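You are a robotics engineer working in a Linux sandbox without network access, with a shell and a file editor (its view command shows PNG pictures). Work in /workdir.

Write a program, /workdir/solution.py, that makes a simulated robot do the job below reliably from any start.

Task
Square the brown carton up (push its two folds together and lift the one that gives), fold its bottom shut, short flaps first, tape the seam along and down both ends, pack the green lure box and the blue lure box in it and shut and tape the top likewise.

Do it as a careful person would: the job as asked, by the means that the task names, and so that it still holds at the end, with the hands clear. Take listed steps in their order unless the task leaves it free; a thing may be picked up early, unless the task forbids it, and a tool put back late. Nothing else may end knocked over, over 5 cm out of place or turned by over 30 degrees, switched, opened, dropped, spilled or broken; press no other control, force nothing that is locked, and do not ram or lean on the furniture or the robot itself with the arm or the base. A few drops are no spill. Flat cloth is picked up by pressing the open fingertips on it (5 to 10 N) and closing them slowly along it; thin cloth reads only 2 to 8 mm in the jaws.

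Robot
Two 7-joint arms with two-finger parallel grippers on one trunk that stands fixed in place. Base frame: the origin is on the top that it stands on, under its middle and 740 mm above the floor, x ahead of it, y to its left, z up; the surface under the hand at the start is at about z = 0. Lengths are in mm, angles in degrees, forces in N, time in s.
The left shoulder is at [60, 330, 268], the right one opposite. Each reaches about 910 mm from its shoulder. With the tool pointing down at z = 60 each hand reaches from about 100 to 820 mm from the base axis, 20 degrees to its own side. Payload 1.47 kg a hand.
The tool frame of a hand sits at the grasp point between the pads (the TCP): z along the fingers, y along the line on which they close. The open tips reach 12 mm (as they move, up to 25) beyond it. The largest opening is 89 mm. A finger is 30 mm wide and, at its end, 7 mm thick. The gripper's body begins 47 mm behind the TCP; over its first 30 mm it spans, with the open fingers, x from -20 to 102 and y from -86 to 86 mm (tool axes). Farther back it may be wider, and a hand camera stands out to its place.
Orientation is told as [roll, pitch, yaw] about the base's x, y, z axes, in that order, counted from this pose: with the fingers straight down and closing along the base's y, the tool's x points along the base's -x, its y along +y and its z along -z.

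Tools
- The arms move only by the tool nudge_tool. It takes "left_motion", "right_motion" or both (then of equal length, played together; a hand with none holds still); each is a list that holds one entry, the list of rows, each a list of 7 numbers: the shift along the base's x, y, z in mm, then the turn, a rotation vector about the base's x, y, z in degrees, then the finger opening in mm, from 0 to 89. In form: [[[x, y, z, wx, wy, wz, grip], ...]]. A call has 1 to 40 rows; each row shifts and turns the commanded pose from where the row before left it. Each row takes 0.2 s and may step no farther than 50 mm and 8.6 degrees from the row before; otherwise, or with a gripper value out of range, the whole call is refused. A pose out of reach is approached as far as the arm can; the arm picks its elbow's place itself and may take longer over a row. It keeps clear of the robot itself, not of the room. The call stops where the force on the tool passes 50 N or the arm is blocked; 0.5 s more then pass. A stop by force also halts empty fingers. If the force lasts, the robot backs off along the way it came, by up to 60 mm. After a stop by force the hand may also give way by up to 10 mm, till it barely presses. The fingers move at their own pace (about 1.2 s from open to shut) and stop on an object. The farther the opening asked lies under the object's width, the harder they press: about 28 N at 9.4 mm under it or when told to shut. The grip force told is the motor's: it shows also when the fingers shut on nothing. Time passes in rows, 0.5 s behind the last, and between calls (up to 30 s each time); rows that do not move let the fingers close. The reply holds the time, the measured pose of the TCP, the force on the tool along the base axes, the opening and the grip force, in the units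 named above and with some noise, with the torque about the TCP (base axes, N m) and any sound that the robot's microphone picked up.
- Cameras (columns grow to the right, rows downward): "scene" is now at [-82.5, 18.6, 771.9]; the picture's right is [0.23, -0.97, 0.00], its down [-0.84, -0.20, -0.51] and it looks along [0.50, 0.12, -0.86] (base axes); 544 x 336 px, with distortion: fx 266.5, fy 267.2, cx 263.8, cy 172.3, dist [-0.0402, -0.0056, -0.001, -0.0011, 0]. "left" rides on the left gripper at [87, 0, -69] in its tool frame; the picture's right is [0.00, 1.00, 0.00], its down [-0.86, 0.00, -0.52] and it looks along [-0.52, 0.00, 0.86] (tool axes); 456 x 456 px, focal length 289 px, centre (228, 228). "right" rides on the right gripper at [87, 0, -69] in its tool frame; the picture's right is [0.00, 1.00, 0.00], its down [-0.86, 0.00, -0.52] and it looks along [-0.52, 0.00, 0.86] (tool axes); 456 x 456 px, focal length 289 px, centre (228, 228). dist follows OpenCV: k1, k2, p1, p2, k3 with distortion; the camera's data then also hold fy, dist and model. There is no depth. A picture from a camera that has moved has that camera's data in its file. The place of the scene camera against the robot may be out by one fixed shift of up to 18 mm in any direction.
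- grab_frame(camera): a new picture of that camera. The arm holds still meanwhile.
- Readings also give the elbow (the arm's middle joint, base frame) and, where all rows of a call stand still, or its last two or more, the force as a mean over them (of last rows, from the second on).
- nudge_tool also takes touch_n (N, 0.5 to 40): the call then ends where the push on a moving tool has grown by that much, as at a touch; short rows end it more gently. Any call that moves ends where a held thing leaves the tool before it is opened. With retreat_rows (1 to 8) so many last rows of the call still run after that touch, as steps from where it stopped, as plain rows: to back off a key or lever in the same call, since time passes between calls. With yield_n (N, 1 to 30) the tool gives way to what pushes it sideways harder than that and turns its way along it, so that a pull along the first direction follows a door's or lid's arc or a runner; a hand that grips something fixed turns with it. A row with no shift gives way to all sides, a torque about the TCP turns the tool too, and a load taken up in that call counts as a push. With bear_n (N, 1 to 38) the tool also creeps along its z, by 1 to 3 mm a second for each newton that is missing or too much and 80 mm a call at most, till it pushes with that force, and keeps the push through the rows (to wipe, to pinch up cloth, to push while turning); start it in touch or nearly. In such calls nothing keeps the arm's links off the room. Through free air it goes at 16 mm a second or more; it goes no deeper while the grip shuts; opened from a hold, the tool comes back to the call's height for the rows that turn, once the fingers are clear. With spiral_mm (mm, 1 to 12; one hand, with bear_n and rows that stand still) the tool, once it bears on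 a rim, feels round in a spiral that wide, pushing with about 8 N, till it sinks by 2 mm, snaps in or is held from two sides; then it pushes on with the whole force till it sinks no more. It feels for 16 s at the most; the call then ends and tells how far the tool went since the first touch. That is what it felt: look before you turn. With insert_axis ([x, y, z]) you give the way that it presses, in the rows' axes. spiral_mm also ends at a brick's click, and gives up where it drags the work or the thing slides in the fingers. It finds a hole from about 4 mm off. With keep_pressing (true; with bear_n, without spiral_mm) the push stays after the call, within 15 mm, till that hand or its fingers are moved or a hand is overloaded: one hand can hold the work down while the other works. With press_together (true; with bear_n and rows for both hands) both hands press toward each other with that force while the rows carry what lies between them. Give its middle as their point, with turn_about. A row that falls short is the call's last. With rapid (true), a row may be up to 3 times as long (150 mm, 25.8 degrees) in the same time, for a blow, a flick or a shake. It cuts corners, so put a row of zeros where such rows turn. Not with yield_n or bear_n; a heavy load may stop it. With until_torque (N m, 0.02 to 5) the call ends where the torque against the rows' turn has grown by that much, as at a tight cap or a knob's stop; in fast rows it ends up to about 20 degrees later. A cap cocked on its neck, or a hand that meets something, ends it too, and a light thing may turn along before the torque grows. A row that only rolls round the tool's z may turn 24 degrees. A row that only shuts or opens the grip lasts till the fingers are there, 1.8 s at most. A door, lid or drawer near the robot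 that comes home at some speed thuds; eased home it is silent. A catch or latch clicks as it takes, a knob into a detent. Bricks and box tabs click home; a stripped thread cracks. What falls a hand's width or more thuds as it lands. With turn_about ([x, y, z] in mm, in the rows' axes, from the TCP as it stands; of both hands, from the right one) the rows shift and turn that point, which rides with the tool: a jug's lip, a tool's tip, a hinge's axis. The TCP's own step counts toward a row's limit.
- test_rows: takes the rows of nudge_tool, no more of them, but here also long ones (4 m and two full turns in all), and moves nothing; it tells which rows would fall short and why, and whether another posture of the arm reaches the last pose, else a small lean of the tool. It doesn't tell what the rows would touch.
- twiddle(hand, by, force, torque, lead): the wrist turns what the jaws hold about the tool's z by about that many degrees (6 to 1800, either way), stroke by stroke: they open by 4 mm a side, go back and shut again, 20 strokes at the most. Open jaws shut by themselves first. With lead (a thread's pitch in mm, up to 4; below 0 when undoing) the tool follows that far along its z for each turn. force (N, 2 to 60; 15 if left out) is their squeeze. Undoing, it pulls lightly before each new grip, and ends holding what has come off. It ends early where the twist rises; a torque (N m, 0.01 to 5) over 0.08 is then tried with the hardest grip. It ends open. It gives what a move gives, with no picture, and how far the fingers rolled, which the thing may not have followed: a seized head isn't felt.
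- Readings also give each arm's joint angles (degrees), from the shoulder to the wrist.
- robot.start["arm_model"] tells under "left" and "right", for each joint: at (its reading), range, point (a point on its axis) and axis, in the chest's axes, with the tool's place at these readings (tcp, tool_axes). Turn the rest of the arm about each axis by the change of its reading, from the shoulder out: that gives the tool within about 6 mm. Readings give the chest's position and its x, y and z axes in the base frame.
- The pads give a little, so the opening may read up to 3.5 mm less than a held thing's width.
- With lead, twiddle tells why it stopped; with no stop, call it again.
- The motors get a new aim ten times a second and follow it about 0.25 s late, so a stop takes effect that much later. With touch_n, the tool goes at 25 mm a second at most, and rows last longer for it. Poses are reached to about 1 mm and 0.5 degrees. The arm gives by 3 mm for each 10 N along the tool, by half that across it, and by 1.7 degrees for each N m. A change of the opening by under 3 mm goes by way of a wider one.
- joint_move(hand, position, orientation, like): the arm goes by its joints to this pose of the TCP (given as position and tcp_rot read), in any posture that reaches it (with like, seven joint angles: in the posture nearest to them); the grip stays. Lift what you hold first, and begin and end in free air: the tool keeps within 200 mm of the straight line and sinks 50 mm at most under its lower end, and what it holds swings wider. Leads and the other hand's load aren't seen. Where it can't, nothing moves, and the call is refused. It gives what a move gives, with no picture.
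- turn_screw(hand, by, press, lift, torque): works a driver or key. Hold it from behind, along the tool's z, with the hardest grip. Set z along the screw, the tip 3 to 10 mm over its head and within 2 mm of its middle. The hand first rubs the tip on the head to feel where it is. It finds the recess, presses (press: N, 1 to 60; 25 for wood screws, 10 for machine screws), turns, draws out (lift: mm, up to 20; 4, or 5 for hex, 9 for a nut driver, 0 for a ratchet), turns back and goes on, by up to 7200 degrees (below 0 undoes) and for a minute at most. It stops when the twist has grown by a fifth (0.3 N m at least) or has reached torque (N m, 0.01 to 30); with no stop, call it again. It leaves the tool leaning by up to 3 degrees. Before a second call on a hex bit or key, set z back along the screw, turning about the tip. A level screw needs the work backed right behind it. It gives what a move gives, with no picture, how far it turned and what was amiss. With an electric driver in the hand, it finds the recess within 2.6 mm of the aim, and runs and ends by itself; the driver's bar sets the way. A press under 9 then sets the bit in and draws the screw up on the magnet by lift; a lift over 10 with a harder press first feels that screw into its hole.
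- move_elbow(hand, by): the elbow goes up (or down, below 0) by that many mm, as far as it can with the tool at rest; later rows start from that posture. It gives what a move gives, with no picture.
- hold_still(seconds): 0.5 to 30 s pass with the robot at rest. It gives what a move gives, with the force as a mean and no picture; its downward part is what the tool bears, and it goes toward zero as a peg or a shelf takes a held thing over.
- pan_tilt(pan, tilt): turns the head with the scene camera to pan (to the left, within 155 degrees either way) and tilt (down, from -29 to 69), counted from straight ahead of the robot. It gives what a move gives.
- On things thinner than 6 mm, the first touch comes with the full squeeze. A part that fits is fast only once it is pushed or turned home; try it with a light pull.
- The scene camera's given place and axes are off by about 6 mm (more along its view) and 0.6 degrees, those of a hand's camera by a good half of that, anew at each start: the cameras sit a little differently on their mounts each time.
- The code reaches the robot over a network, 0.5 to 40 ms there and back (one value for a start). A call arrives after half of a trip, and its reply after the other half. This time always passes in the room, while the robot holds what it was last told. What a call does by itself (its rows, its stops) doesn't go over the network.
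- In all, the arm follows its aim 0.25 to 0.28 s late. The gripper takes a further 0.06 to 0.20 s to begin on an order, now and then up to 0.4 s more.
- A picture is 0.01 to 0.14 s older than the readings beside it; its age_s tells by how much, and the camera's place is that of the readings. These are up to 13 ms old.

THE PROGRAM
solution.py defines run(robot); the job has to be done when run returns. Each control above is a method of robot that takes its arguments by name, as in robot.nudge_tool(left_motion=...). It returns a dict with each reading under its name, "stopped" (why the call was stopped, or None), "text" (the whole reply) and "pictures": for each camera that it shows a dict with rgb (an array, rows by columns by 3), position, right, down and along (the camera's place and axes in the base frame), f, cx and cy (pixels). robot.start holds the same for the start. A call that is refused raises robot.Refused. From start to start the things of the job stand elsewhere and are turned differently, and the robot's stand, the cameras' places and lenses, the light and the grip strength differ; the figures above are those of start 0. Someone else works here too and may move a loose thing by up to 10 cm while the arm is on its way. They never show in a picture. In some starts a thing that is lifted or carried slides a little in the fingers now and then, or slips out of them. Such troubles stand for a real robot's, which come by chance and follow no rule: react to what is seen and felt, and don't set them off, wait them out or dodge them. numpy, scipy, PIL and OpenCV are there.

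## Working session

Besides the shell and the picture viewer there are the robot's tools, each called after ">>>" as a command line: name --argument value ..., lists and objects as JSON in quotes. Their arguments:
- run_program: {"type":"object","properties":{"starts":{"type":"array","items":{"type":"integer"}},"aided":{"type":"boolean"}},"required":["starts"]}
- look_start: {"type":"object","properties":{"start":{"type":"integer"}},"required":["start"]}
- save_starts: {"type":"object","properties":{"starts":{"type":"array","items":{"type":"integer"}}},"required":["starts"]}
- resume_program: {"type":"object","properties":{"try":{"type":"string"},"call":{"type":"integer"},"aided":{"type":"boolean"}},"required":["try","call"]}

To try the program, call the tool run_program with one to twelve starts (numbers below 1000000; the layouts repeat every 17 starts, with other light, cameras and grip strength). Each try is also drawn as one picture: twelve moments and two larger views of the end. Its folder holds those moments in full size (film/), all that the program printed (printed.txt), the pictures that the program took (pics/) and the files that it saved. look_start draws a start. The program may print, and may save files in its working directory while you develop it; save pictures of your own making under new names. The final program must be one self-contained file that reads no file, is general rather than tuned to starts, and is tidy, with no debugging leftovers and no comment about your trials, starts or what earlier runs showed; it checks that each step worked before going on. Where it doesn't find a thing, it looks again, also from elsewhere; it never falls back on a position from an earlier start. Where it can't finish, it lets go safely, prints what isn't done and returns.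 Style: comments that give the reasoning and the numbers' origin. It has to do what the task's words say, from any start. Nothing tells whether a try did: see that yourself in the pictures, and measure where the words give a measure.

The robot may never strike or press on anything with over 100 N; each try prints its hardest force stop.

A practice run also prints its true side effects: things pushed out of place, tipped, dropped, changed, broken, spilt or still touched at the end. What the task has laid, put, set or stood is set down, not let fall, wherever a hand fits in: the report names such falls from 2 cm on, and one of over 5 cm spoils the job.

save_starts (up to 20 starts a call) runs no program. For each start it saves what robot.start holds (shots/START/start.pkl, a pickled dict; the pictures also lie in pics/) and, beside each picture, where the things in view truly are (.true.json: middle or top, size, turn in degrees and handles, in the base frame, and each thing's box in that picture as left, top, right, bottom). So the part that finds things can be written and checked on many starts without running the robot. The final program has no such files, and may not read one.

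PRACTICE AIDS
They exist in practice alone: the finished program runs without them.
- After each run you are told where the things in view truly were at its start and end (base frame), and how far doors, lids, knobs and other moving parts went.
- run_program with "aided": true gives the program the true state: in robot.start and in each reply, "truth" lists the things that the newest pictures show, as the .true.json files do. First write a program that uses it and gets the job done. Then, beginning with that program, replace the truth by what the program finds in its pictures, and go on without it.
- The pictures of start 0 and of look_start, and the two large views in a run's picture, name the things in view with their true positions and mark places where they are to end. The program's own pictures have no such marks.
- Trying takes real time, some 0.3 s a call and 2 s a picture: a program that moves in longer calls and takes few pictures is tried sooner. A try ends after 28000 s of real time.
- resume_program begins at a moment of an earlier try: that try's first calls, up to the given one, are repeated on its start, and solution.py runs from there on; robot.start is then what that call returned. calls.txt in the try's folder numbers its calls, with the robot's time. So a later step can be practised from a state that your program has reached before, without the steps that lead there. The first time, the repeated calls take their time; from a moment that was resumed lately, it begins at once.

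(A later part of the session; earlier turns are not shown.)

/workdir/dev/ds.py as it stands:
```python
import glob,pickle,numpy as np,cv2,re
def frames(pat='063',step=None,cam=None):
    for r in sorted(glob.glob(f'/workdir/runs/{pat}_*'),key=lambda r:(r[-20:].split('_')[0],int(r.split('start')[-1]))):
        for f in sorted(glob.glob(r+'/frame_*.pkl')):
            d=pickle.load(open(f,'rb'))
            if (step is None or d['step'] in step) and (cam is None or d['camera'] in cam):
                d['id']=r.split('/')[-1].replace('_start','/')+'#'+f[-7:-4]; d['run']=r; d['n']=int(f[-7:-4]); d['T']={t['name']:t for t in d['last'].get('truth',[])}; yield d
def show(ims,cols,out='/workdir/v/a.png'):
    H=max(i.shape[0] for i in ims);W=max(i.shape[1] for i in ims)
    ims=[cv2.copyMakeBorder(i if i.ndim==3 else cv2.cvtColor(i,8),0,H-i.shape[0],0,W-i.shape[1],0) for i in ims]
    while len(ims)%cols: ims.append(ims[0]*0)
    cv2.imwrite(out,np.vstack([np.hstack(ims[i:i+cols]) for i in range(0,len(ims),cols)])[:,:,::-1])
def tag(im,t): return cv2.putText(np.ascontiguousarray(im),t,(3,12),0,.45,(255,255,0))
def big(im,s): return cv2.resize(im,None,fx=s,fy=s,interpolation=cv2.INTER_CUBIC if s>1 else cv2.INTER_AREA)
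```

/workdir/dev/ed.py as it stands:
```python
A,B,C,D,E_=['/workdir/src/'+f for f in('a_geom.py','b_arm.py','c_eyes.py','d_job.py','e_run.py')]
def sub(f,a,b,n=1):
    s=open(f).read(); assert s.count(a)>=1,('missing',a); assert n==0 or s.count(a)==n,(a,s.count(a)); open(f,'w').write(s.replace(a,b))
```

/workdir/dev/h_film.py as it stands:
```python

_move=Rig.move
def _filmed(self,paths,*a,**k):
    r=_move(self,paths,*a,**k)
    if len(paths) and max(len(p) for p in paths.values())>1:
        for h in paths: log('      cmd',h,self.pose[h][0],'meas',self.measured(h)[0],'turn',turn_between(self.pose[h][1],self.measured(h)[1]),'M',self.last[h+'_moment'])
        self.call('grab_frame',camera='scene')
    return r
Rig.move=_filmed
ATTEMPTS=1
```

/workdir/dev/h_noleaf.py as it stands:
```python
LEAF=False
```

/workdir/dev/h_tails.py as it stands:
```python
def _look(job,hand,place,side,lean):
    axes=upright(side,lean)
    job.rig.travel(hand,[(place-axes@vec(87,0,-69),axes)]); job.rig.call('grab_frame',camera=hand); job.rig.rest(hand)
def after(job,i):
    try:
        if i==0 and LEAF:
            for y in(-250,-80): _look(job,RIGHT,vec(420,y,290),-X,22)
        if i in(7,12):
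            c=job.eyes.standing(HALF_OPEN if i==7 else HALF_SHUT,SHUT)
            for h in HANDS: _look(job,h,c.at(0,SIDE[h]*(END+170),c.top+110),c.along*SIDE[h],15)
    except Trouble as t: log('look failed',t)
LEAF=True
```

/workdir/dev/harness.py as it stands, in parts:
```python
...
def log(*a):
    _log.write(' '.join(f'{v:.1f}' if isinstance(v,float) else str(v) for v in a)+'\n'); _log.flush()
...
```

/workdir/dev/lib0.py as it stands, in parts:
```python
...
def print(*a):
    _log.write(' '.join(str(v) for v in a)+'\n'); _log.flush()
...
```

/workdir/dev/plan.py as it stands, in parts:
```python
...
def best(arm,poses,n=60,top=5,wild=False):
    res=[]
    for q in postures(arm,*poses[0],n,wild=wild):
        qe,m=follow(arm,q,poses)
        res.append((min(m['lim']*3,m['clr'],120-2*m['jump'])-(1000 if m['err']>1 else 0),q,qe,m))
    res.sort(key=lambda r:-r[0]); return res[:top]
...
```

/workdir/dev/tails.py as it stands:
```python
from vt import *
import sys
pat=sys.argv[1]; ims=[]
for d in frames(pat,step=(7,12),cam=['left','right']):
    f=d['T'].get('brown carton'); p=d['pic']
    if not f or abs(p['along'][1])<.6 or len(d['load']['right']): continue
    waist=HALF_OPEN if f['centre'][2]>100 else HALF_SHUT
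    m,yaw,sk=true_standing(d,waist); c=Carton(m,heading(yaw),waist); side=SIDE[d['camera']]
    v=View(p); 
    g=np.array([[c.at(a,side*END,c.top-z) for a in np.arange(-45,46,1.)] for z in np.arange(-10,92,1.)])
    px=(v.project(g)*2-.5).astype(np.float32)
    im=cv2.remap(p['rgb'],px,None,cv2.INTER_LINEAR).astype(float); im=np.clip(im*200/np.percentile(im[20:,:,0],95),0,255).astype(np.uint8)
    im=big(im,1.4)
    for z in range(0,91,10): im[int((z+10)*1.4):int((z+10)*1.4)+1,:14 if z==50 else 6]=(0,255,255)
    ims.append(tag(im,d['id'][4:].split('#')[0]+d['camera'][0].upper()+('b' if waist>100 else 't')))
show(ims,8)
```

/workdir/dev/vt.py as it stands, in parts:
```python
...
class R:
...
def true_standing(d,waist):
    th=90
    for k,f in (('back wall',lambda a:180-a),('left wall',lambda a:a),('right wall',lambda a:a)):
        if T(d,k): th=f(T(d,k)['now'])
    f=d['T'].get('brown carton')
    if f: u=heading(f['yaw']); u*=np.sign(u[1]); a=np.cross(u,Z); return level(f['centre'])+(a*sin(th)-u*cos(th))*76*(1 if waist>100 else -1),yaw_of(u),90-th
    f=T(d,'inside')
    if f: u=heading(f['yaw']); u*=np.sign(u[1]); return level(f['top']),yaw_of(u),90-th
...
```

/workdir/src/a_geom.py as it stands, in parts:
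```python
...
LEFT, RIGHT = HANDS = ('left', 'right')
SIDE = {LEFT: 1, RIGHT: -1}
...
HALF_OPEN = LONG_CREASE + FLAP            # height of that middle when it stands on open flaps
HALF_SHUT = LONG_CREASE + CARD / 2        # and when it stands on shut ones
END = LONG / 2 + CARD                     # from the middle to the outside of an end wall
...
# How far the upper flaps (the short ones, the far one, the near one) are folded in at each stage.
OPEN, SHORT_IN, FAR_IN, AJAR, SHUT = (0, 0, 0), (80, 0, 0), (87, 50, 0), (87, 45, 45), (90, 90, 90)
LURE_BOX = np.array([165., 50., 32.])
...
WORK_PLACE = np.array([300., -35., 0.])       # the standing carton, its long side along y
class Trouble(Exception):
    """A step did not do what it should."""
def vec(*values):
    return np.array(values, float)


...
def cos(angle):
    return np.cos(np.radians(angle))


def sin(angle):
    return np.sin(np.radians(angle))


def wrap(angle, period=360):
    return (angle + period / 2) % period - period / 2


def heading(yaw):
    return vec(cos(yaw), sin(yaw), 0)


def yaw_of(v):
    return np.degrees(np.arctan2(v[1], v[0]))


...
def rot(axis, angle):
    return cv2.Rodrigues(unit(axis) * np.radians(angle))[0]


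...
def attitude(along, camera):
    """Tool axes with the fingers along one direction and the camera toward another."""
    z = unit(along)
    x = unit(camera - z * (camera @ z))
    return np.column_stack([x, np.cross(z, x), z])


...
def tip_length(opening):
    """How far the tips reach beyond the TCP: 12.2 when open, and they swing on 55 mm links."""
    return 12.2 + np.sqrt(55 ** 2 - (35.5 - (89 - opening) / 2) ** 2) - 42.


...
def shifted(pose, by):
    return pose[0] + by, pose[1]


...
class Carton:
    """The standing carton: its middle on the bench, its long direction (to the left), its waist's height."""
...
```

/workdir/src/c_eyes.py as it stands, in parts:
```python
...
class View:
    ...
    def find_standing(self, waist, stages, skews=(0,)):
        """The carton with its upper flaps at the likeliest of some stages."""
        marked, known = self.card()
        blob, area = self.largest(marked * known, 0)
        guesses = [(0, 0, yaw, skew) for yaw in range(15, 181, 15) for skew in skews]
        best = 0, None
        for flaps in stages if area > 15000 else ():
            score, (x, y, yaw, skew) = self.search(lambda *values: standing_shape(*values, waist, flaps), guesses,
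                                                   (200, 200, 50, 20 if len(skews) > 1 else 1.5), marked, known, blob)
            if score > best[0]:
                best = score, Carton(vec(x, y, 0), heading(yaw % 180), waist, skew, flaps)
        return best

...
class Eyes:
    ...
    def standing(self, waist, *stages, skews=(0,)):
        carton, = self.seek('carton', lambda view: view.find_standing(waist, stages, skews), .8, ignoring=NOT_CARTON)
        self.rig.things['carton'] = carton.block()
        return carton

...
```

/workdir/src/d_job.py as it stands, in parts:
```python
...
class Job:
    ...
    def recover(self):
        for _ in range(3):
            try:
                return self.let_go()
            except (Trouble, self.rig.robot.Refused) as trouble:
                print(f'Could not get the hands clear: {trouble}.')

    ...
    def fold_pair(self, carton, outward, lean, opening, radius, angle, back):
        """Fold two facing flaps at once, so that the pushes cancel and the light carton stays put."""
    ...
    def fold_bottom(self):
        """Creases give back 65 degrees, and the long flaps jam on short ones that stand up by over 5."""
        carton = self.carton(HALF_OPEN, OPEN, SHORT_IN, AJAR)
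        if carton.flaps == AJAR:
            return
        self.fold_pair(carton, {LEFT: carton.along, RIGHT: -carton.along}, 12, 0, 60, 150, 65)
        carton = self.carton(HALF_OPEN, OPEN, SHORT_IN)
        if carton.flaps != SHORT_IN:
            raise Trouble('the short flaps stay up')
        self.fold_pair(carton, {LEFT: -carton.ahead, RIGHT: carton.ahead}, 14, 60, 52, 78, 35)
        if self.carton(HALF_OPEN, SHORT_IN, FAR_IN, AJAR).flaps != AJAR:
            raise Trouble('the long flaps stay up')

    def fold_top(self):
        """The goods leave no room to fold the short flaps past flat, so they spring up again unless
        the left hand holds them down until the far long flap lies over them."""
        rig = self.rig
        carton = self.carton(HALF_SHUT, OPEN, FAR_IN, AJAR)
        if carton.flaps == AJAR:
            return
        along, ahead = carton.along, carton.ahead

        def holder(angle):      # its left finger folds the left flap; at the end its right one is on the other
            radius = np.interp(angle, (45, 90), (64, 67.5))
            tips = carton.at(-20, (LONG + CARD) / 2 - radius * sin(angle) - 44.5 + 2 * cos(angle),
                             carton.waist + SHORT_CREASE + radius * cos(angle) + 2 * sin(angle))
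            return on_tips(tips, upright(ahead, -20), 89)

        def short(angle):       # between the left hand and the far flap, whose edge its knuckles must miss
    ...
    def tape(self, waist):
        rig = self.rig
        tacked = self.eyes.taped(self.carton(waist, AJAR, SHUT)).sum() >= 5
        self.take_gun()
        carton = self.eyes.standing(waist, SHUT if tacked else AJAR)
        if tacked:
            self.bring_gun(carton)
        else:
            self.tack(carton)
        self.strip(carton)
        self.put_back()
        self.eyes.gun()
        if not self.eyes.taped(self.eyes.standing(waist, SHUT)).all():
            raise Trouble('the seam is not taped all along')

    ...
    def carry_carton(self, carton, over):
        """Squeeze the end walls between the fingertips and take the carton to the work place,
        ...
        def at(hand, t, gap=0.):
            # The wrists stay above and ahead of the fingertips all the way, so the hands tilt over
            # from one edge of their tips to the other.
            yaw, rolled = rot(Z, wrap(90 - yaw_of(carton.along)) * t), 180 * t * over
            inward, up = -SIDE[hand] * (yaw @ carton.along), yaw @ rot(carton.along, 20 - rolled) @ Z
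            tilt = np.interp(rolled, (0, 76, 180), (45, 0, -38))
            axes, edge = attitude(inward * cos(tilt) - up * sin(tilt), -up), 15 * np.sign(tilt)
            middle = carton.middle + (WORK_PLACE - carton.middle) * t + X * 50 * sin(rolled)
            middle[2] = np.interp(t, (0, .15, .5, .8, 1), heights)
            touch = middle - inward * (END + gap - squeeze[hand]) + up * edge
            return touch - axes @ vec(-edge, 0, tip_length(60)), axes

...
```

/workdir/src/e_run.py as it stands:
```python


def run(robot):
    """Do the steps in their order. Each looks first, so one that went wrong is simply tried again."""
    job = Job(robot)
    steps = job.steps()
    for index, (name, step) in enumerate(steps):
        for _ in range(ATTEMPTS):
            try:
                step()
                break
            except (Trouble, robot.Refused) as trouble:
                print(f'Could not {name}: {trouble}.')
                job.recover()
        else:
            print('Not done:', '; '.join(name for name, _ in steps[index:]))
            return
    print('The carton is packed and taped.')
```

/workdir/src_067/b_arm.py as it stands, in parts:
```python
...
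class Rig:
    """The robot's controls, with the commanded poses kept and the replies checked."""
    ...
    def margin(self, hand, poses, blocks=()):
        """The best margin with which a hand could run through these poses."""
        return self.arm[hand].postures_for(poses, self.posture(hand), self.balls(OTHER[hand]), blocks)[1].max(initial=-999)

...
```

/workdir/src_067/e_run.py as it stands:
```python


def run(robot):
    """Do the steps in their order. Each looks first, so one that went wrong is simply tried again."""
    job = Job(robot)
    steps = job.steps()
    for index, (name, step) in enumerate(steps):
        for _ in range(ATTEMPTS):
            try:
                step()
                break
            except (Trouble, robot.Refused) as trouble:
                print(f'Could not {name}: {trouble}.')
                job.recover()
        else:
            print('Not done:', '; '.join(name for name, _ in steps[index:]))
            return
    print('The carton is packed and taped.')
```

```bash
cd /workdir/runs; grep -c snap 06[4-7]_*/log.txt | tr '\n' ' '; awk '/^===== 12/{f=1} f&&/rip|snap/' 066_start19/log.txt | sed 's/nudge //; s/  */ /g' | cut -c1-110
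```

```text
064_start17/log.txt:0 064_start18/log.txt:0 064_start19/log.txt:0 064_start20/log.txt:0 064_start21/log.txt:0 064_start22/log.txt:0 064_start23/log.txt:0 064_start26/log.txt:0 064_start27/log.txt:0 064_start28/log.txt:0 064_start30/log.txt:0 064_start31/log.txt:0 065_start17/log.txt:6 065_start19/log.txt:3 065_start22/log.txt:5 066_start17/log.txt:5 066_start18/log.txt:0 066_start19/log.txt:18 066_start20/log.txt:5 066_start21/log.txt:0 066_start23/log.txt:0 066_start26/log.txt:11 066_start27/log.txt:4 067_start18/log.txt:4 067_start19/log.txt:4 067_start21/log.txt:0 067_start23/log.txt:5 067_start26/log.txt:5 067_start27/log.txt:0 067_start28/log.txt:2 067_start30/log.txt:5 067_start31/log.txt:4 067_start32/log.txt:4 #375 700s R [ 298 -160 261] F[ 0.4 -1.9 3. ] w22.3 g28 rip 
#376 703s R [ 299 -205 260] F[-0.2 0.8 2.3] w22.3 g28 rip 
#377 705s R [ 299 -249 260] F[-0.4 -0.7 3. ] w22.3 g28 rip rip 
#378 707s R [ 300 -340 330] F[-0.4 -0.4 -4.9] w22.3 g28 snap 
#393 733s R [295 128 241] F[-1.2 3.9 -3.4] w22.3 g28 rip 
#397 738s R [295 124 255] F[ 0. 5.2 -3.6] w22.4 g28 snap rip 
#398 740s R [294 124 270] F[-0.9 5.2 -3.9] w22.4 g29 rip 
#399 744s R [297 -23 284] F[ 0.4 0.3 -4.6] w21.9 g28 rip 
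#402 748s R [298 -64 280] F[0.1 0. 3.7] w21.9 g28 rip 
#403 751s R [ 298 -103 280] F[-0.6 0.4 2.7] w21.9 g28 rip rip 
#404 753s R [ 299 -144 280] F[0. 0.1 3.6] w21.9 g27 rip 
#405 755s R [ 300 -184 280] F[-0.1 0. 2.5] w21.9 g28 rip 
#406 758s R [ 300 -223 280] F[-0.4 1.2 3.2] w21.9 g28 rip 
#412 766s R [ 302 -283 226] F[-1.3 -4.7 -4.3] w21.9 g28 rip 
#414 770s R [ 302 -283 198] F[ 0.7 -5.4 -4.2] w21.9 g28 rip snap rip 
#415 772s R [ 301 -401 349] F[-0.7 -0.3 -3.8] w21.9 g28 snap 
TROUBLE the tape did not run from end to end ["('tape the top', lambda: self.tape(HALF_SHUT)), ('put the ta", 
#457 834s R [294 126 240] F[-0.7 5.7 -3.3] w21.8 g28 rip 
#458 836s R [294 125 255] F[ 0.6 4.5 -4.5] w21.8 g27 snap rip 
#459 838s R [294 125 269] F[-0.6 5. -4.7] w21.8 g28 rip 
#460 841s R [297 -18 283] F[ 0. -0.5 -3.7] w21.8 g27 rip 
#463 846s R [296 -58 281] F[-0.8 0. 1.1] w21.8 g29 rip 
#464 849s R [298 -97 280] F[-0.4 1.2 3.2] w21.8 g28 rip 
#465 851s R [ 297 -138 280] F[0.5 0.8 3.9] w21.8 g28 rip 
#467 854s R [ 296 -177 281] F[0. 0.7 2. ] w21.8 g28 rip rip 
#468 857s R [ 297 -217 281] F[1.2 1.1 2. ] w21.8 g28 rip 
#471 862s R [ 298 -285 226] F[ 0.7 -3.7 -4.2] w21.8 g28 rip 
#472 863s R [ 298 -284 226] F[-0.3 -4.9 -3. ] w21.8 g28 rip 
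#475 867s R [ 299 -283 198] F[ 0.3 -6.2 -3.2] w22.5 g28 rip snap rip 
#476 870s R [ 297 -396 348] F[-0.5 1. -5. ] w21.8 g27 snap 
TROUBLE the tape did not run from end to end ["('tape the top', lambda: self.tape(HALF_SHUT)), ('put the ta", 
#517 930s R [295 127 240] F[ 1. 3.6 -4.1] w22.0 g28 rip 
#519 932s R [296 125 254] F[-0.4 4.1 -4. ] w22.0 g28 snap rip 
#521 935s R [295 124 269] F[-0.7 5.4 -3.6] w22.4 g28 rip 
#522 939s R [296 -21 283] F[ 0.1 -0.1 -4.3] w22.0 g28 rip 
#524 943s R [297 -58 281] F[0. 0.3 1.3] w22.0 g28 rip 
#526 946s R [297 -99 280] F[-0.4 -0.5 1.9] w22.0 g28 rip 
#527 949s R [ 297 -139 280] F[0.3 0.9 3. ] w22.0 g28 rip rip 
#528 951s R [ 297 -179 280] F[-0.2 0.1 1.9] w22.0 g28 rip 
#529 953s R [ 297 -219 279] F[0.4 0.6 3.9] w22.0 g28 rip 
#533 960s R [ 298 -284 226] F[ 0.1 -4.7 -3.3] w22.0 g28 rip 
#534 961s R [ 298 -284 211] F[ 0.2 -4.6 -4.1] w22.0 g28 rip 
#535 963s R [ 298 -284 197] F[-0.1 -4.3 -4.4] w22.0 g28 rip snap rip 
#536 966s R [ 298 -397 348] F[ 0. 0.3 -4.4] w22.0 g28 snap 
TROUBLE the tape did not run from end to end ["('tape the top', lambda: self.tape(HALF_SHUT)), ('put the ta", 
#577 1026s R [293 130 241] F[-0.2 3.9 -4.8] w21.8 g29 rip 
#579 1029s R [294 127 255] F[-0.1 5.3 -3.3] w21.8 g28 snap rip 
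#581 1032s R [293 126 270] F[-0.5 6. -3.3] w22.2 g28 rip 
#582 1036s R [294 -17 284] F[ 0.2 0. -3. ] w21.8 g28 rip 
#584 1040s R [297 -56 282] F[-0.2 -0.3 2.1] w21.8 g27 rip 
#585 1042s R [297 -95 281] F[0.2 1.2 2.6] w21.8 g28 rip 
#586 1044s R [ 299 -136 282] F[-0.4 -0.5 1.3] w21.8 g28 rip rip 
#589 1049s R [ 298 -174 281] F[-0.5 0.4 2.6] w21.8 g28 rip 
#590 1051s R [ 299 -215 281] F[0.5 0.4 3.6] w21.8 g28 rip 
#594 1058s R [ 301 -282 226] F[ 0.6 -3.7 -3.4] w21.8 g27 rip 
#596 1060s R [ 300 -282 198] F[ 0.8 -4.7 -3.1] w21.8 g28 rip snap rip 
#597 1064s R [ 302 -393 348] F[-0.8 0.3 -3.4] w21.8 g27 snap 
TROUBLE the tape did not run from end to end ["('tape the top', lambda: self.tape(HALF_SHUT)), ('put the ta", 
#654 1148s R [294 131 241] F[ 1. 4.8 -4.3] w22.0 g28 rip 
#657 1152s R [293 127 255] F[ 0. 5. -4.3] w22.3 g28 snap rip 
#659 1155s R [293 125 270] F[ 0.5 6. -4.3] w22.3 g28 rip 
#661 1160s R [295 -14 281] F[-0.2 -0.3 2.1] w22.0 g28 rip 
#662 1162s R [295 -52 282] F[0.2 0.8 0.7] w22.0 g28 rip 
#670 1172s R [295 -92 281] F[ 0.1 -0.5 2.7] w22.0 g28 rip 
#671 1175s R [ 295 -133 282] F[-0.1 0.2 0.5] w22.0 g28 rip 
#673 1178s R [ 296 -173 280] F[0. 0. 4.6] w22.0 g28 rip rip 
#674 1181s R [ 296 -212 280] F[-0.5 0.3 4.4] w22.0 g28 rip 
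#678 1187s R [ 295 -280 213] F[ 0.2 -3.2 -3.2] w22.0 g28 rip 
#680 1190s R [ 295 -280 198] F[-0.1 -4.8 -3.2] w22.0 g28 rip snap rip 
#681 1193s R [ 295 -392 349] F[ 0.9 -0.3 -4.7] w22.0 g28 snap 
TROUBLE the tape did not run from end to end ["('tape the top', lambda: self.tape(HALF_SHUT)), ('put the ta", 
```

```bash
cd /workdir/dev; cat > /tmp/e3.py <<'E'
from ed import *
sub(A,'OPEN, SHORT_IN, FAR_IN, AJAR, SHUT = (0, 0, 0), (80, 0, 0), (87, 50, 0), (87, 45, 45), (90, 90, 90)','OPEN, SHORT_IN, AJAR, SHUT = (0, 0, 0), (80, 0, 0), (87, 45, 45), (90, 90, 90)')
sub(C,'''        """The carton with its upper flaps at the likeliest of some stages."""
''','''        """The carton with its upper flaps at the likeliest of some stages. A later stage must agree clearly
        better, for card that it leaves unexplained costs nothing where the leaflet lies behind it."""
''')
sub(C,'if score > best[0]:\n                best = score, Carton','if score > best[0] + .04:\n                best = score, Carton')
sub(D,'''        if carton.flaps == AJAR:
            return
        self.fold_pair(carton, {LEFT: carton.along, RIGHT: -carton.along}, 12, 0, 60, 150, 65)
        carton = self.carton(HALF_OPEN, OPEN, SHORT_IN)
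        if carton.flaps != SHORT_IN:
            raise Trouble('the short flaps stay up')
''','''        if carton.flaps != AJAR:
            self.fold_pair(carton, {LEFT: carton.along, RIGHT: -carton.along}, 12, 0, 60, 150, 65)
            carton = self.carton(HALF_OPEN, OPEN, SHORT_IN)
            if carton.flaps != SHORT_IN:
                raise Trouble('the short flaps stay up')
''')
sub(D,'self.carton(HALF_OPEN, SHORT_IN, FAR_IN, AJAR)','self.carton(HALF_OPEN, SHORT_IN, AJAR)')
sub(D,'''        carton = self.carton(HALF_SHUT, OPEN, FAR_IN, AJAR)
        if carton.flaps == AJAR:
            return
''','''        carton = self.carton(HALF_SHUT, OPEN, AJAR)
''')
sub(D,'self.carton(HALF_SHUT, OPEN, FAR_IN, AJAR)','self.carton(HALF_SHUT, OPEN, AJAR)')
sub(D,'self.carton(waist, AJAR, SHUT)','self.carton(waist, AJAR)')
sub('h_tails.py','i in(7,12)','i in(6,11)'); sub('h_tails.py','i==7','i==6'); sub('tails.py','(7,12)','(6,11)')
sub('vt.py','''(a*sin(th)-u*cos(th))*76*(1 if waist>100 else -1)''','''(a*sin(th)*(1 if waist>100 else -1)-u*cos(th))*76''')
E
PYTHONPATH=. python3 /tmp/e3.py; FROM=067_start31 ./b 10 10 310 h_film.py
```

```text
ok
```

>>> resume_program --try "067_start31" --call 314 --aided true

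```text
start 31: the program ran to its end; ended at 648 s after 38 calls; force stops 0; side effects: none; picture: runs/070_start31/film.png
truly, at the start (base frame, mm): green lure box middle [220.0, 101.0, 16.0], turned -159.0 degrees; brown carton inside top [92.0, -118.0, 79.0], turned -103.0 degrees; blue lure box middle [291.0, 314.0, 16.0], turned -31.0 degrees; carton leaflet middle [589.0, -160.0, 133.0], turned -94.0 degrees; yellow wiping cloth middle [581.0, 176.0, 22.0]; red sock middle [437.0, 363.0, 22.0]; washing basket middle [622.0, 264.0, 25.0], turned -90.0 degrees; blue wiping cloth middle [624.0, 318.0, 21.0]; brown carton left top flap middle [211.0, -110.0, 8.0], turned to 0.0 degrees (shut 90.0, open 0.0); brown carton front top flap middle [207.0, -145.0, 2.0], turned to 0.0 degrees (shut 90.0, open 0.0); brown carton left wall middle [136.0, -92.0, 8.0], turned to 2.0 degrees (shut 90.0, open 0.0); brown carton back top flap middle [174.0, -291.0, 11.0], turned to 0.0 degrees (shut 90.0, open 0.0)
truly, at the end (base frame, mm): brown carton middle [375.0, -35.0, 45.0], turned -90.0 degrees; blue lure box middle [301.0, -50.0, 55.0], turned -59.0 degrees; red tape gun middle [275.0, -506.0, 29.0], turned 13.0 degrees; red sock middle [437.0, 363.0, 22.0]; red sock middle [420.0, -670.0, 24.0]; teal t-shirt middle [626.0, -580.0, 39.0]; shirt basket middle [622.0, -576.0, 35.0], turned -90.0 degrees; brown carton right wall middle [298.0, -148.0, 45.0], turned to 89.1 degrees (shut 90.0, open 0.0)
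truly, parts that move: brown carton left top flap turns from 90 (shut) to 0 (open) degrees: 0 at the start, 0 to 96.4 on the way, 87.7 at the end; brown carton front top flap turns from 90 (shut) to 0 (open) degrees: 0 at the start, -1.4 to 90.3 on the way, 52.1 at the end; brown carton left wall turns from 90 (shut) to 0 (open) degrees: 2 at the start, 2 to 89.2 on the way, 89.1 at the end; brown carton back top flap turns from 90 (shut) to 0 (open) degrees: 0 at the start, 0 to 73.4 on the way, 39.1 at the end; brown carton right top flap turns from 90 (shut) to 0 (open) degrees: -0 at the start, -0 to 93.9 on the way, 86.8 at the end; brown carton right wall turns from 90 (shut) to 0 (open) degrees: 89.2 at the start, 89.1 to 89.2 on the way, 89.1 at the end; brown carton back wall turns from 90 (shut) to 0 (open) degrees: 90.8 at the start, 90.8 to 90.9 on the way, 90.9 at the end; brown carton left bottom flap turns from 90 (shut) to 0 (open) degrees: 89.8 at the start, 89.7 to 89.8 on the way, 89.7 at the end
The carton is packed and taped.
```

```bash
cd /workdir/dev; W=200 ./lg 070/31 310 356
```

```text
#311 586s pic scene brown@[376,-35,45]y-91t90 
 > find_standing (0.89 [297. -37.7] y90.0 skew0.1 (0, 0, 0))
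#312 590s L [301 446 330] F[-0.3 -0.2 -0.4] w88.7 R [ 344 -478 345] F[-0.3 0.3 0.2] w0.0 g19 
#313 592s joint L [287 47 245] F[ 0.3 -0.1 0.2] w88.7 q[ 66 -29 -5 145 -24 57 73] 
#314 595s joint R [ 312 -196 240] F[-0.5 0.3 -0.2] w0.0 g19 q[ -6 -45 9 155 38 73 77] 
#315 598s L [287 -13 148] F[-1.4 2.8 0.7] w89.0 R [ 314 -133 146] F[ 0.7 -1.7 3.8] w0.0 g19 
 cmd left [286.9 -14. 147.9] meas [286.9 -13.2 148.1] turn [-0.2 0.1 0.2] M [0.11, 0.04, 0.01]
 cmd right [ 312.9 -132.5 143.5] meas [ 314.2 -133.4 145.9] turn [ 0.2 -0.3 0.2] M [0.04, -0.01, -0.02]
#316 598s pic scene bbf:89.8 brown@[375,-35,45]y-90t90 bw:90.8 fbf:90.2 lbf:89.8 ltf:44.0 rbf:89.8 rtf:40.9
#317 600s R [ 315 -118 118] F[ 0.6 -1.4 5.9] w0.0 g19 
 cmd right [ 312.9 -118.1 113.7] meas [ 314.9 -118.2 117.5] turn [ 0. -0.3 0.2] M [-0.09, -0.02, -0.02]
#318 600s pic scene bbf:89.8 brown@[375,-35,45]y-90t90 bw:90.8 fbf:90.1 lbf:89.8 ltf:43.9 rbf:89.8 rtf:84.2
#319 602s L [287 -39 103] F[-0.1 1.8 4.6] w89.1 
 cmd left [286.9 -37.7 99.7] meas [286.6 -38.8 102.8] turn [-0.5 0.1 0.1] M [0.07, 0.03, 0.02]
#320 602s pic scene bbf:89.9 brown@[375,-35,45]y-90t90 bw:90.8 fbf:90.1 lbf:89.8 ltf:89.9 rbf:89.8 rtf:88.9
#321 605s R [ 313 -190 254] F[ 0.9 -0.2 0.4] w0.0 g19 
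 cmd right [ 312.9 -188.1 253.7] meas [ 313.4 -190.1 253.9] turn [ 0. -0.2 0.1] M [0.03, 0.0, -0.03]
#322 605s pic scene bbf:89.9 brown@[375,-35,45]y-90t90 bw:90.8 fbf:90.1 lbf:89.8 ltf:90.0 rbf:89.8 rtf:88.8
#323 606s L [287 -40 99] F[-0.1 5.1 10.7] w89.7 
#324 608s L [288 -40 97] F[-0.9 4.9 16.8] w89.7 
#325 609s L [288 -41 97] F[-0.6 7.9 20.5] w89.7 
#326 610s L [288 -41 96] F[ 1.7 6.8 22.6] w89.7 
#327 612s joint R [ 421 -108 237] F[ 0. 0.6 -1.1] w0.0 g20 q[ 15 11 9 100 10 93 24] 
#328 613s R [ 416 -107 168] F[ 0.2 -0.2 0.5] w0.0 g19 
#329 617s R [ 350 -107 145] F[4. 0.3 4.5] w0.0 g19 {'touch_n': 15} 
 cmd right [ 348.1 -107.7 142.4] meas [ 350. -107.4 145. ] turn [-0.2 -0.2 0. ] M [0.01, 0.0, 0.0]
#330 617s pic scene bbf:90.0 brown@[375,-36,45]y-90t90 bw:90.8 fbf:90.1 ftf:50.7 lbf:89.8 ltf:96.4 rbf:89.8 rtf:93.9
#331 620s L [252 2 195] F[-0.2 0.1 0.6] w88.8 
 cmd left [251.9 2.3 194.7] meas [252. 1.7 195.3] turn [-0.5 0.1 0.1] M [-0.02, -0.01, -0.01]
#332 620s pic scene bbf:90.0 brown@[374,-36,45]y-90t90 bw:90.8 fbf:90.1 ftf:50.7 lbf:89.8 ltf:87.6 rbf:89.8 rtf:86.4
#333 621s R [ 338 -107 125] F[ 2.6 -2.7 8.3] w0.0 g19 
 cmd right [ 335.2 -107.7 120.5] meas [ 338.1 -107. 125. ] turn [-0.3 -0.4 -0. ] M [-0.1, -0.09, 0.03]
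#334 621s pic scene bbf:90.0 brown@[374,-36,45]y-90t90 bw:90.8 fbf:90.1 ftf:78.1 lbf:89.8 ltf:89.1 rbf:89.8 rtf:88.8
#335 623s R [ 337 -107 120] F[ 1.8 -2. 8.5] w0.0 g19 
#336 624s R [ 337 -107 118] F[-2.4 -4.4 18.3] w0.0 g20 
#337 626s R [ 337 -107 117] F[-4.7 -6.1 26.1] w0.0 g19 
#338 627s L [252 2 195] F[ 0.8 -0.4 0. ] w59.4 
#339 631s joint L [ 173 -107 227] F[-0.8 -1.2 -0.5] w59.4 q[ 15 -10 62 124 -4 58 -99] 
#340 635s L [ 250 -109 122] F[-2.1 2.2 4.5] w59.9 
 cmd left [ 250.5 -107.7 119.2] meas [ 249.7 -109. 121.5] turn [-0.1 -0.1 0.2] M [0.15, -0.06, -0.03]
#341 635s pic scene bbf:90.0 brown@[374,-36,45]y-90t90 btf:73.1 bw:90.9 fbf:90.0 ftf:90.3 lbf:89.7 ltf:90.0 rbf:89.7 rtf:90.0
#342 639s hold_ 
#343 641s L [ 208 -108 249] F[0.2 0. 0. ] w59.6 R [ 383 -108 257] F[ 0.6 0.2 -0.7] w0.0 g19 
 cmd left [ 208.5 -107.7 249.1] meas [ 208.1 -107.9 249.2] turn [-0.3 -0. 0.2] M [-0.04, 0.0, -0.03]
 cmd right [ 383.6 -107.8 256.7] meas [ 382.7 -108.3 256.7] turn [-0.3 -0.1 0.1] M [0.0, -0.01, 0.01]
#344 641s pic scene bbf:90.0 brown@[375,-35,45]y-90t90 btf:39.1 bw:90.9 fbf:90.0 ftf:52.1 lbf:89.7 ltf:87.7 rbf:89.7 rtf:86.8
#345 644s joint R [ 351 -127 390] F[-0.1 -0.5 0.3] w0.0 g19 q[ 34 -23 4 113 -6 89 6] 
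#346 645s joint R [ 344 -479 344] F[0. 0. 0.1] w0.0 g19 q[ 15 -37 -30 125 -16 87 -8] 
#347 648s joint L [301 446 331] F[-0.8 0.2 0.3] w59.6 q[ 32 -56 -33 133 -27 96 7] 
#348 648s pic scene brown@[375,-35,45]y-90t90 
 > find_standing (0.92 [295.7 -36.4] y90.1 skew-0.9 (87, 45, 45))
===== end call 348
```

```bash
cd /workdir/dev; cat > h_push.py <<'E'

def displace(job,waist,stage,by,turn):
    global wrap
    c=job.eyes.standing(waist,stage); keep=WORK_PLACE.copy(); w=wrap
    WORK_PLACE[:]=keep+by; wrap=lambda a,p=360: w(a,p)+turn
    try: job.carry_carton(c,False)
    finally: WORK_PLACE[:]=keep; wrap=w
    log('displaced')
_prep=prepare
def prepare(job):
    _prep(job)
    try: displace(job,HALF_SHUT,OPEN,vec(-50,15,0),-14)
    except Trouble as t: log('TROUBLE in displace',t); job.recover()
E
FROM=067_start31 ./b 10 10 310 h_push.py
```

```text
ok
```

>>> resume_program --try "067_start31" --call 314 --aided true

```text
start 31: the program ran to its end; ended at 676 s after 57 calls; force stops 0; side effects: none; picture: runs/071_start31/film.png
truly, at the start (base frame, mm): green lure box middle [220.0, 101.0, 16.0], turned -159.0 degrees; brown carton inside top [92.0, -118.0, 79.0], turned -103.0 degrees; blue lure box middle [291.0, 314.0, 16.0], turned -31.0 degrees; carton leaflet middle [589.0, -160.0, 133.0], turned -94.0 degrees; yellow wiping cloth middle [581.0, 176.0, 22.0]; red sock middle [437.0, 363.0, 22.0]; washing basket middle [622.0, 264.0, 25.0], turned -90.0 degrees; blue wiping cloth middle [624.0, 318.0, 21.0]; brown carton left top flap middle [211.0, -110.0, 8.0], turned to 0.0 degrees (shut 90.0, open 0.0); brown carton front top flap middle [207.0, -145.0, 2.0], turned to 0.0 degrees (shut 90.0, open 0.0); brown carton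 left wall middle [136.0, -92.0, 8.0], turned to 2.0 degrees (shut 90.0, open 0.0); brown carton back top flap middle [174.0, -291.0, 11.0], turned to 0.0 degrees (shut 90.0, open 0.0)
truly, at the end (base frame, mm): brown carton middle [327.0, -38.0, 45.0], turned -104.0 degrees; green lure box middle [253.0, -37.0, 24.0], turned 106.0 degrees; blue lure box middle [252.0, -35.0, 56.0], turned -73.0 degrees; red tape gun middle [275.0, -506.0, 29.0], turned 13.0 degrees; red sock middle [437.0, 363.0, 22.0]; red sock middle [420.0, -670.0, 24.0]; brown carton left top flap middle [280.0, 88.0, 123.0], turned to 0.3 degrees (shut 90.0, open 0.0); teal t-shirt middle [626.0, -580.0, 39.0]; brown carton right top flap middle [226.0, -129.0, 123.0], turned to -0.0 degrees (shut 90.0, open 0.0); shirt basket middle [622.0, -576.0, 35.0], turned -90.0 degrees
truly, parts that move: brown carton left top flap turns from 90 (shut) to 0 (open) degrees: 0 at the start, 0 to 0.3 on the way, 0.3 at the end; brown carton front top flap turns from 90 (shut) to 0 (open) degrees: 0 at the start, -1.4 to 0 on the way, -1.4 at the end; brown carton left wall turns from 90 (shut) to 0 (open) degrees: 2 at the start, 2 to 89.2 on the way, 89.2 at the end; brown carton back top flap turns from 90 (shut) to 0 (open) degrees: 0 at the start, 0 to 0.9 on the way, 0.9 at the end; brown carton right top flap turns from 90 (shut) to 0 (open) degrees: -0 at the start, -0 to -0 on the way, -0 at the end; brown carton right wall turns from 90 (shut) to 0 (open) degrees: 89.2 at the start, 89.2 to 89.2 on the way, 89.2 at the end; brown carton left bottom flap turns from 90 (shut) to 0 (open) degrees: 89.8 at the start, 89.8 to 89.8 on the way, 89.8 at the end; brown carton back wall turns from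 90 (shut) to 0 (open) degrees: 90.8 at the start, 90.8 to 90.8 on the way, 90.8 at the end
Could not fold the top: the right hand cannot reach [ 216. -199.  143.].
Could not fold the top: the right hand cannot reach [ 215. -199.  143.].
Could not fold the top: the right hand cannot reach [ 216. -199.  143.].
Could not fold the top: the right hand cannot reach [ 216. -199.  143.].
Could not fold the top: the right hand cannot reach [ 216. -199.  143.].
Not done: fold the top
```

```bash
cd /workdir/dev; W=130 ./lg 071/31 310 400 | head -70
```

```text
#311 586s pic scene brown@[376,-35,45]y-91t90 
 > find_standing (0.89 [297. -37.7] y90.0 skew0.1 (0, 0, 0))
#312 588s L [301 446 330] F[-0.3 -0.2 -0.4] w59.9 R [ 344 -478 345] F[-0.3 0.3 0.2] w59.6 
#313 591s joint L [304 142 143] F[0.3 0.3 0. ] w59.9 q[ 37 -19 -29 158 46 58 76] 
#314 594s joint R [ 248 -348 205] F[-0.5 -0.5 0.4] w59.6 q[ 20 -88 -72 160 -19 84 81] 
#315 596s joint R [ 304 -217 143] F[ 0.8 -0.1 -0.5] w59.6 q[ 70 -95 -86 155 -45 75 141] 
#316 598s L [302 105 63] F[ 0.2 -0.4 -0.2] w59.9 R [ 303 -181 64] F[ 0. -0.5 -0.2] w59.6 
#317 599s L [303 102 63] F[-0.2 -0.1 -0.1] w59.9 R [ 303 -178 64] F[0.1 0.5 1.4] w59.6 
#318 600s L [303 101 63] F[-0.4 3. 0.1] w59.9 R [ 304 -177 64] F[ 0.3 -3.6 -1.7] w59.6 
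#319 602s L [303 101 63] F[-0.9 6. 1.8] w60.6 R [ 304 -177 64] F[ 0. -7.1 0.1] w59.8 
#320 603s L [304 101 63] F[-1.5 9.6 2.2] w60.4 R [ 304 -177 64] F[-0.8 -9.6 0.7] w60.3 
#321 604s L [304 101 63] F[ 0.8 12.5 2.6] w60.4 R [ 305 -177 64] F[ -0.9 -12.2 0.1] w60.3 
#322 606s L [302 103 72] F[ 1.4 11.1 -2.2] w60.4 R [ 292 -174 73] F[ -1.2 -12.3 -1.2] w60.3 
#323 608s L [300 106 72] F[ 2. 10.6 -1.9] w60.4 R [ 279 -170 74] F[ -1.3 -11.1 -1.1] w60.8 
#324 609s L [300 106 72] F[ 2.1 11.8 -1.1] w60.4 R [ 279 -170 74] F[ -1.1 -12.5 -0.8] w60.8 
#325 611s L [298 107 73] F[ 2.6 14.3 -0.2] w60.9 R [ 265 -167 72] F[ -2.3 -14.5 0.5] w60.8 
#326 613s L [296 110 73] F[ 3.7 13.9 0. ] w60.9 R [ 252 -163 73] F[ -2.9 -13.8 -0.3] w60.8 
#327 615s L [294 111 73] F[ 4.5 13.9 0.8] w60.9 R [ 239 -160 72] F[ -4.7 -14.5 0.3] w60.8 
#328 617s L [291 113 73] F[ 3.9 14.1 -0.4] w61.5 R [ 226 -156 73] F[ -4.2 -13.7 0.3] w60.8 
#329 618s L [292 113 72] F[ 4. 14.6 0.2] w61.5 R [ 226 -156 70] F[ -4.3 -14. 0.9] w60.8 
#330 619s L [291 113 69] F[ 4.5 13.7 -1.1] w60.8 R [ 226 -156 68] F[ -4.7 -13.2 0.4] w60.8 
#331 621s L [291 113 67] F[ 4.7 13.5 -0.5] w61.1 R [ 226 -156 66] F[ -5.6 -14.4 -0.8] w60.8 
#332 622s L [291 114 66] F[ 4.4 13.4 0. ] w60.5 R [ 226 -155 64] F[ -4.7 -13.6 -0.3] w60.8 
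#333 623s L [292 114 64] F[ 4.4 16.3 0.2] w60.5 R [ 226 -155 64] F[ -4.3 -14.4 3.7] w60.9 
#334 624s L [289 125 67] F[ 0.4 -0.4 0.2] w59.8 R [ 225 -169 67] F[-1. 0.4 0.5] w59.7 STOP row 3 (left hand): the held thing left 
#335 627s L [287 146 193] F[ 0.3 -0.3 0.7] w59.8 R [ 224 -191 193] F[ 0.5 -0.1 -0.6] w59.7 
#336 630s joint R [ 345 -478 345] F[-0.1 0.2 0.5] w59.7 q[ 14 -38 -30 126 -16 86 -8] 
#337 632s joint L [301 446 331] F[ 0.1 0.1 -1.1] w59.8 q[ 35 -57 -34 133 -28 97 9] 
displaced
===== 10 fold the top call 337
#338 632s pic scene brown@[327,-38,45]y-104t90 
 > find_standing (0.85 [251.7 -22.7] y76.3 skew-0.3 (0, 0, 0))
#339 634s L [302 445 331] F[-0.8 0.1 -0.2] w59.8 R [ 345 -478 345] F[-0.1 1.3 -0.3] w59.7 
#340 637s joint L [300 150 143] F[ 1.4 0.1 -0.5] w59.8 q[ 41 -11 -33 150 40 68 68] 
TROUBLE the right hand cannot reach [ 216. -199. 143.] ['carton = self.carton(HALF_SHUT, OPEN, AJAR)', 'self.carry_carton(carton, 
#341 637s pic scene bbf:89.6 brown@[327,-38,45]y-104t90 bw:90.8 fbf:90.1 lbf:89.8 rbf:89.8
#342 639s L [306 160 291] F[ 0.1 -0.4 0.2] w59.8 
#343 641s joint L [302 445 331] F[-0.3 0. -0.3] w59.8 q[ 32 -56 -33 133 -27 96 7] 
===== 10 fold the top call 343
#344 641s pic scene brown@[327,-38,45]y-104t90 
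 > find_standing (0.85 [251.7 -22.8] y76.2 skew-0.3 (0, 0, 0))
#345 643s L [302 446 331] F[ 0.2 -0.2 0.1] w59.8 R [ 345 -478 345] F[-0.3 -0.3 -0.3] w59.7 
#346 645s joint L [300 150 144] F[-0.2 -0.1 -0.4] w59.8 q[ 38 -11 -30 150 40 68 68] 
TROUBLE the right hand cannot reach [ 215. -199. 143.] ['carton = self.carton(HALF_SHUT, OPEN, AJAR)', 'self.carry_carton(carton, 
#347 645s pic scene bbf:89.6 brown@[327,-38,45]y-104t90 bw:90.8 fbf:90.1 lbf:89.8 rbf:89.8
#348 647s L [306 160 291] F[ 0. 0.7 -0.6] w59.8 
#349 650s joint L [301 446 330] F[1.1 0. 0. ] w59.8 q[ 36 -58 -35 132 -29 98 10] 
===== 10 fold the top call 349
#350 650s pic scene brown@[327,-38,45]y-104t90 
 > find_standing (0.85 [251.6 -22.7] y76.4 skew-0.3 (0, 0, 0))
#351 652s L [302 446 330] F[ 0. -0.2 0.5] w59.8 R [ 345 -478 345] F[-0.7 -0.1 0.2] w59.7 
#352 654s joint L [300 150 143] F[-0.1 1. 0.3] w59.8 q[ 42 -12 -35 150 40 67 69] 
TROUBLE the right hand cannot reach [ 216. -199. 143.] ['carton = self.carton(HALF_SHUT, OPEN, AJAR)', 'self.carry_carton(carton, 
#353 654s pic scene bbf:89.6 brown@[327,-38,45]y-104t90 bw:90.8 fbf:90.1 lbf:89.8 rbf:89.8
#354 656s L [306 160 292] F[-0.8 -0.1 -0.1] w59.8 
#355 658s joint L [302 446 331] F[-0.1 0.1 -0.6] w59.8 q[ 33 -56 -34 133 -27 96 7] 
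===== 10 fold the top call 355
#356 658s pic scene brown@[327,-38,45]y-104t90 
 > find_standing (0.85 [251.7 -22.7] y76.3 skew-0.3 (0, 0, 0))
#357 661s L [302 446 330] F[ 0.2 -0.2 0.4] w59.8 R [ 345 -478 345] F[0.5 0.1 1.1] w59.7 
#358 663s joint L [300 150 143] F[0.6 0.3 0.5] w59.8 q[ 38 -11 -30 150 40 68 68] 
TROUBLE the right hand cannot reach [ 216. -199. 143.] ['carton = self.carton(HALF_SHUT, OPEN, AJAR)', 'self.carry_carton(carton, 
#359 663s pic scene bbf:89.6 brown@[327,-38,45]y-104t90 bw:90.8 fbf:90.1 lbf:89.8 rbf:89.8
#360 665s L [306 160 291] F[0.3 0.5 0.2] w59.8 
#361 667s joint L [301 446 330] F[0.4 0.5 0.2] w59.8 q[ 36 -58 -35 133 -29 98 10] 
===== 10 fold the top call 361
#362 667s pic scene brown@[327,-38,45]y-104t90 
 > find_standing (0.85 [251.7 -22.7] y76.3 skew-0.3 (0, 0, 0))
#363 669s L [301 446 330] F[ 0. 0.1 -0.3] w59.8 R [ 345 -478 345] F[ 1.3 -0.1 -0.5] w59.7 
#364 672s joint L [301 150 143] F[-0.4 0.5 -0.1] w59.8 q[ 42 -12 -35 150 39 67 69] 
```

```bash
cd /workdir/dev; cat > t16.py <<'E'
from vt import *
d=next(frames('071')); rig=Rig(R(d))
def at(carton,hand,t,tilt,lean,gap=0):
    yaw=rot(Z,wrap(90-yaw_of(carton.along))*t)
    inward,up=-SIDE[hand]*(yaw@carton.along),yaw@rot(carton.along,lean)@Z
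    axes,edge=attitude(inward*cos(tilt)-up*sin(tilt),-up),15
    middle=carton.middle+(WORK_PLACE-carton.middle)*t; middle[2]=carton.waist
    return middle-inward*(END+gap)+up*edge-axes@vec(-edge,0,tip_length(60)),axes
ch=np.random.RandomState(0); cases=[(WORK_PLACE+vec(*ch.uniform([-80,-70],[50,70]),0),90+ch.uniform(-25,25)) for _ in range(14)]
for waist in(HALF_SHUT,HALF_OPEN):
  for tilt,lean in((45,20),(60,20),(70,20),(70,0),(70,10),(76,10)):
    out=[]
    for m,y in cases:
        c=Carton(m,heading(y),waist)
        out.append(min(rig.margin(h,[shifted(at(c,h,0,tilt,lean,40),Z*80)]+[at(c,h,t,tilt,lean) for t in(0,.5,1)]) for h in HANDS))
    print(int(waist),tilt,lean,np.array(out).astype(int))
E
python3 t16.py
```

```text
45 45 20 [  33   33 -999   33 -999 -999  -17   27 -999    2   33   33 -999   33]
45 60 20 [ 51  51 -13  51   7  16  18  36 -61  20  51  51  19  48]
45 70 20 [61 61 20 61 30 45 26 41  8 43 61 61 42 61]
45 70 0 [  31   38 -999   25   10   26    4   39 -999   39   17   37    9   34]
45 70 10 [ 54  59  -4  49  26  35  25  59 -47  45  42  63  25  58]
45 76 10 [63 68 15 57 40 51 38 64  3 60 50 66 40 63]
119 45 20 [  56   50 -999   55  -15  -20    2   47 -999   52   43   66  -14   74]
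119 60 20 [76 75 11 74 36 38 39 74  2 86 64 90 36 87]
119 70 20 [93 94 37 87 58 64 60 85 27 92 78 96 58 95]
119 70 0 [48 55  8 42 31 46 27 55 -2 55 37 54 30 49]
119 70 10 [70 75 25 66 45 55 44 77 15 80 58 80 44 76]
119 76 10 [80 86 35 77 59 70 59 87 26 86 70 82 59 82]
```

```bash
cd /workdir/dev; cat > /tmp/e4.py <<'E'
from ed import *
sub(D,'tilt = np.interp(rolled, (0, 76, 180), (45, 0, -38))','tilt = np.interp(rolled, (0, 76, 180), (45, 0, -38)) if over else 70')
E
PYTHONPATH=. python3 /tmp/e4.py; FROM=067_start31 ./b 10 10 310 h_push.py
```

```text
ok
```

>>> resume_program --try "067_start31" --call 314 --aided true

```text
start 31: the program ran to its end; ended at 732 s after 79 calls; force stops 0; side effects: none; picture: runs/072_start31/film.png
truly, at the start (base frame, mm): green lure box middle [220.0, 101.0, 16.0], turned -159.0 degrees; brown carton inside top [92.0, -118.0, 79.0], turned -103.0 degrees; blue lure box middle [291.0, 314.0, 16.0], turned -31.0 degrees; carton leaflet middle [589.0, -160.0, 133.0], turned -94.0 degrees; yellow wiping cloth middle [581.0, 176.0, 22.0]; red sock middle [437.0, 363.0, 22.0]; washing basket middle [622.0, 264.0, 25.0], turned -90.0 degrees; blue wiping cloth middle [624.0, 318.0, 21.0]; brown carton left top flap middle [211.0, -110.0, 8.0], turned to 0.0 degrees (shut 90.0, open 0.0); brown carton front top flap middle [207.0, -145.0, 2.0], turned to 0.0 degrees (shut 90.0, open 0.0); brown carton left wall middle [136.0, -92.0, 8.0], turned to 2.0 degrees (shut 90.0, open 0.0); brown carton back top flap middle [174.0, -291.0, 11.0], turned to 0.0 degrees (shut 90.0, open 0.0)
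truly, at the end (base frame, mm): brown carton middle [375.0, -35.0, 45.0], turned -90.0 degrees; blue lure box middle [301.0, -50.0, 55.0], turned -58.0 degrees; red tape gun middle [275.0, -506.0, 29.0], turned 13.0 degrees; red sock middle [437.0, 363.0, 22.0]; red sock middle [420.0, -670.0, 24.0]; teal t-shirt middle [626.0, -580.0, 39.0]; shirt basket middle [622.0, -576.0, 35.0], turned -90.0 degrees; brown carton right wall middle [298.0, -148.0, 45.0], turned to 89.1 degrees (shut 90.0, open 0.0)
truly, parts that move: brown carton left top flap turns from 90 (shut) to 0 (open) degrees: 0 at the start, 0 to 96.4 on the way, 87.7 at the end; brown carton front top flap turns from 90 (shut) to 0 (open) degrees: 0 at the start, -1.4 to 90.3 on the way, 52.1 at the end; brown carton left wall turns from 90 (shut) to 0 (open) degrees: 2 at the start, 2 to 89.2 on the way, 89.1 at the end; brown carton back top flap turns from 90 (shut) to 0 (open) degrees: 0 at the start, 0 to 73.1 on the way, 39.1 at the end; brown carton right top flap turns from 90 (shut) to 0 (open) degrees: -0 at the start, -0 to 94.3 on the way, 86.8 at the end; brown carton right wall turns from 90 (shut) to 0 (open) degrees: 89.2 at the start, 89.1 to 89.2 on the way, 89.1 at the end; brown carton left bottom flap turns from 90 (shut) to 0 (open) degrees: 89.8 at the start, 89.7 to 89.8 on the way, 89.7 at the end; brown carton back wall turns from 90 (shut) to 0 (open) degrees: 90.8 at the start, 90.8 to 90.9 on the way, 90.9 at the end
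The carton is packed and taped.
```

```bash
cd /workdir/dev; ./sm 072; W=130 ./lg 072/31 335 400 | grep -v joint | grep -E 'pic|>|touch|STOP|TROU'
```

```text
072_start31: 
#336 629s pic scene brown@[327,-39,45]y-105t90 
 > find_standing (0.85 [251.7 -21.8] y75.7 skew-0.5 (0, 0, 0))
#361 672s pic scene brown@[377,-35,45]y-91t90 
 > find_standing (0.89 [297.2 -36.6] y90.0 skew-0.0 (0, 0, 0))
#375 702s R [ 351 -107 145] F[ 4.3 -0.8 3. ] w0.1 g19 {'touch_n': 15} 
#389 732s pic scene brown@[375,-35,45]y-90t90 
 > find_standing (0.92 [295.5 -36. ] y90.1 skew-1.0 (87, 45, 45))
```

```bash
cd /workdir/dev; ./b 0 99 0 h_tails.py h_noleaf.py
```

```text
ok
```

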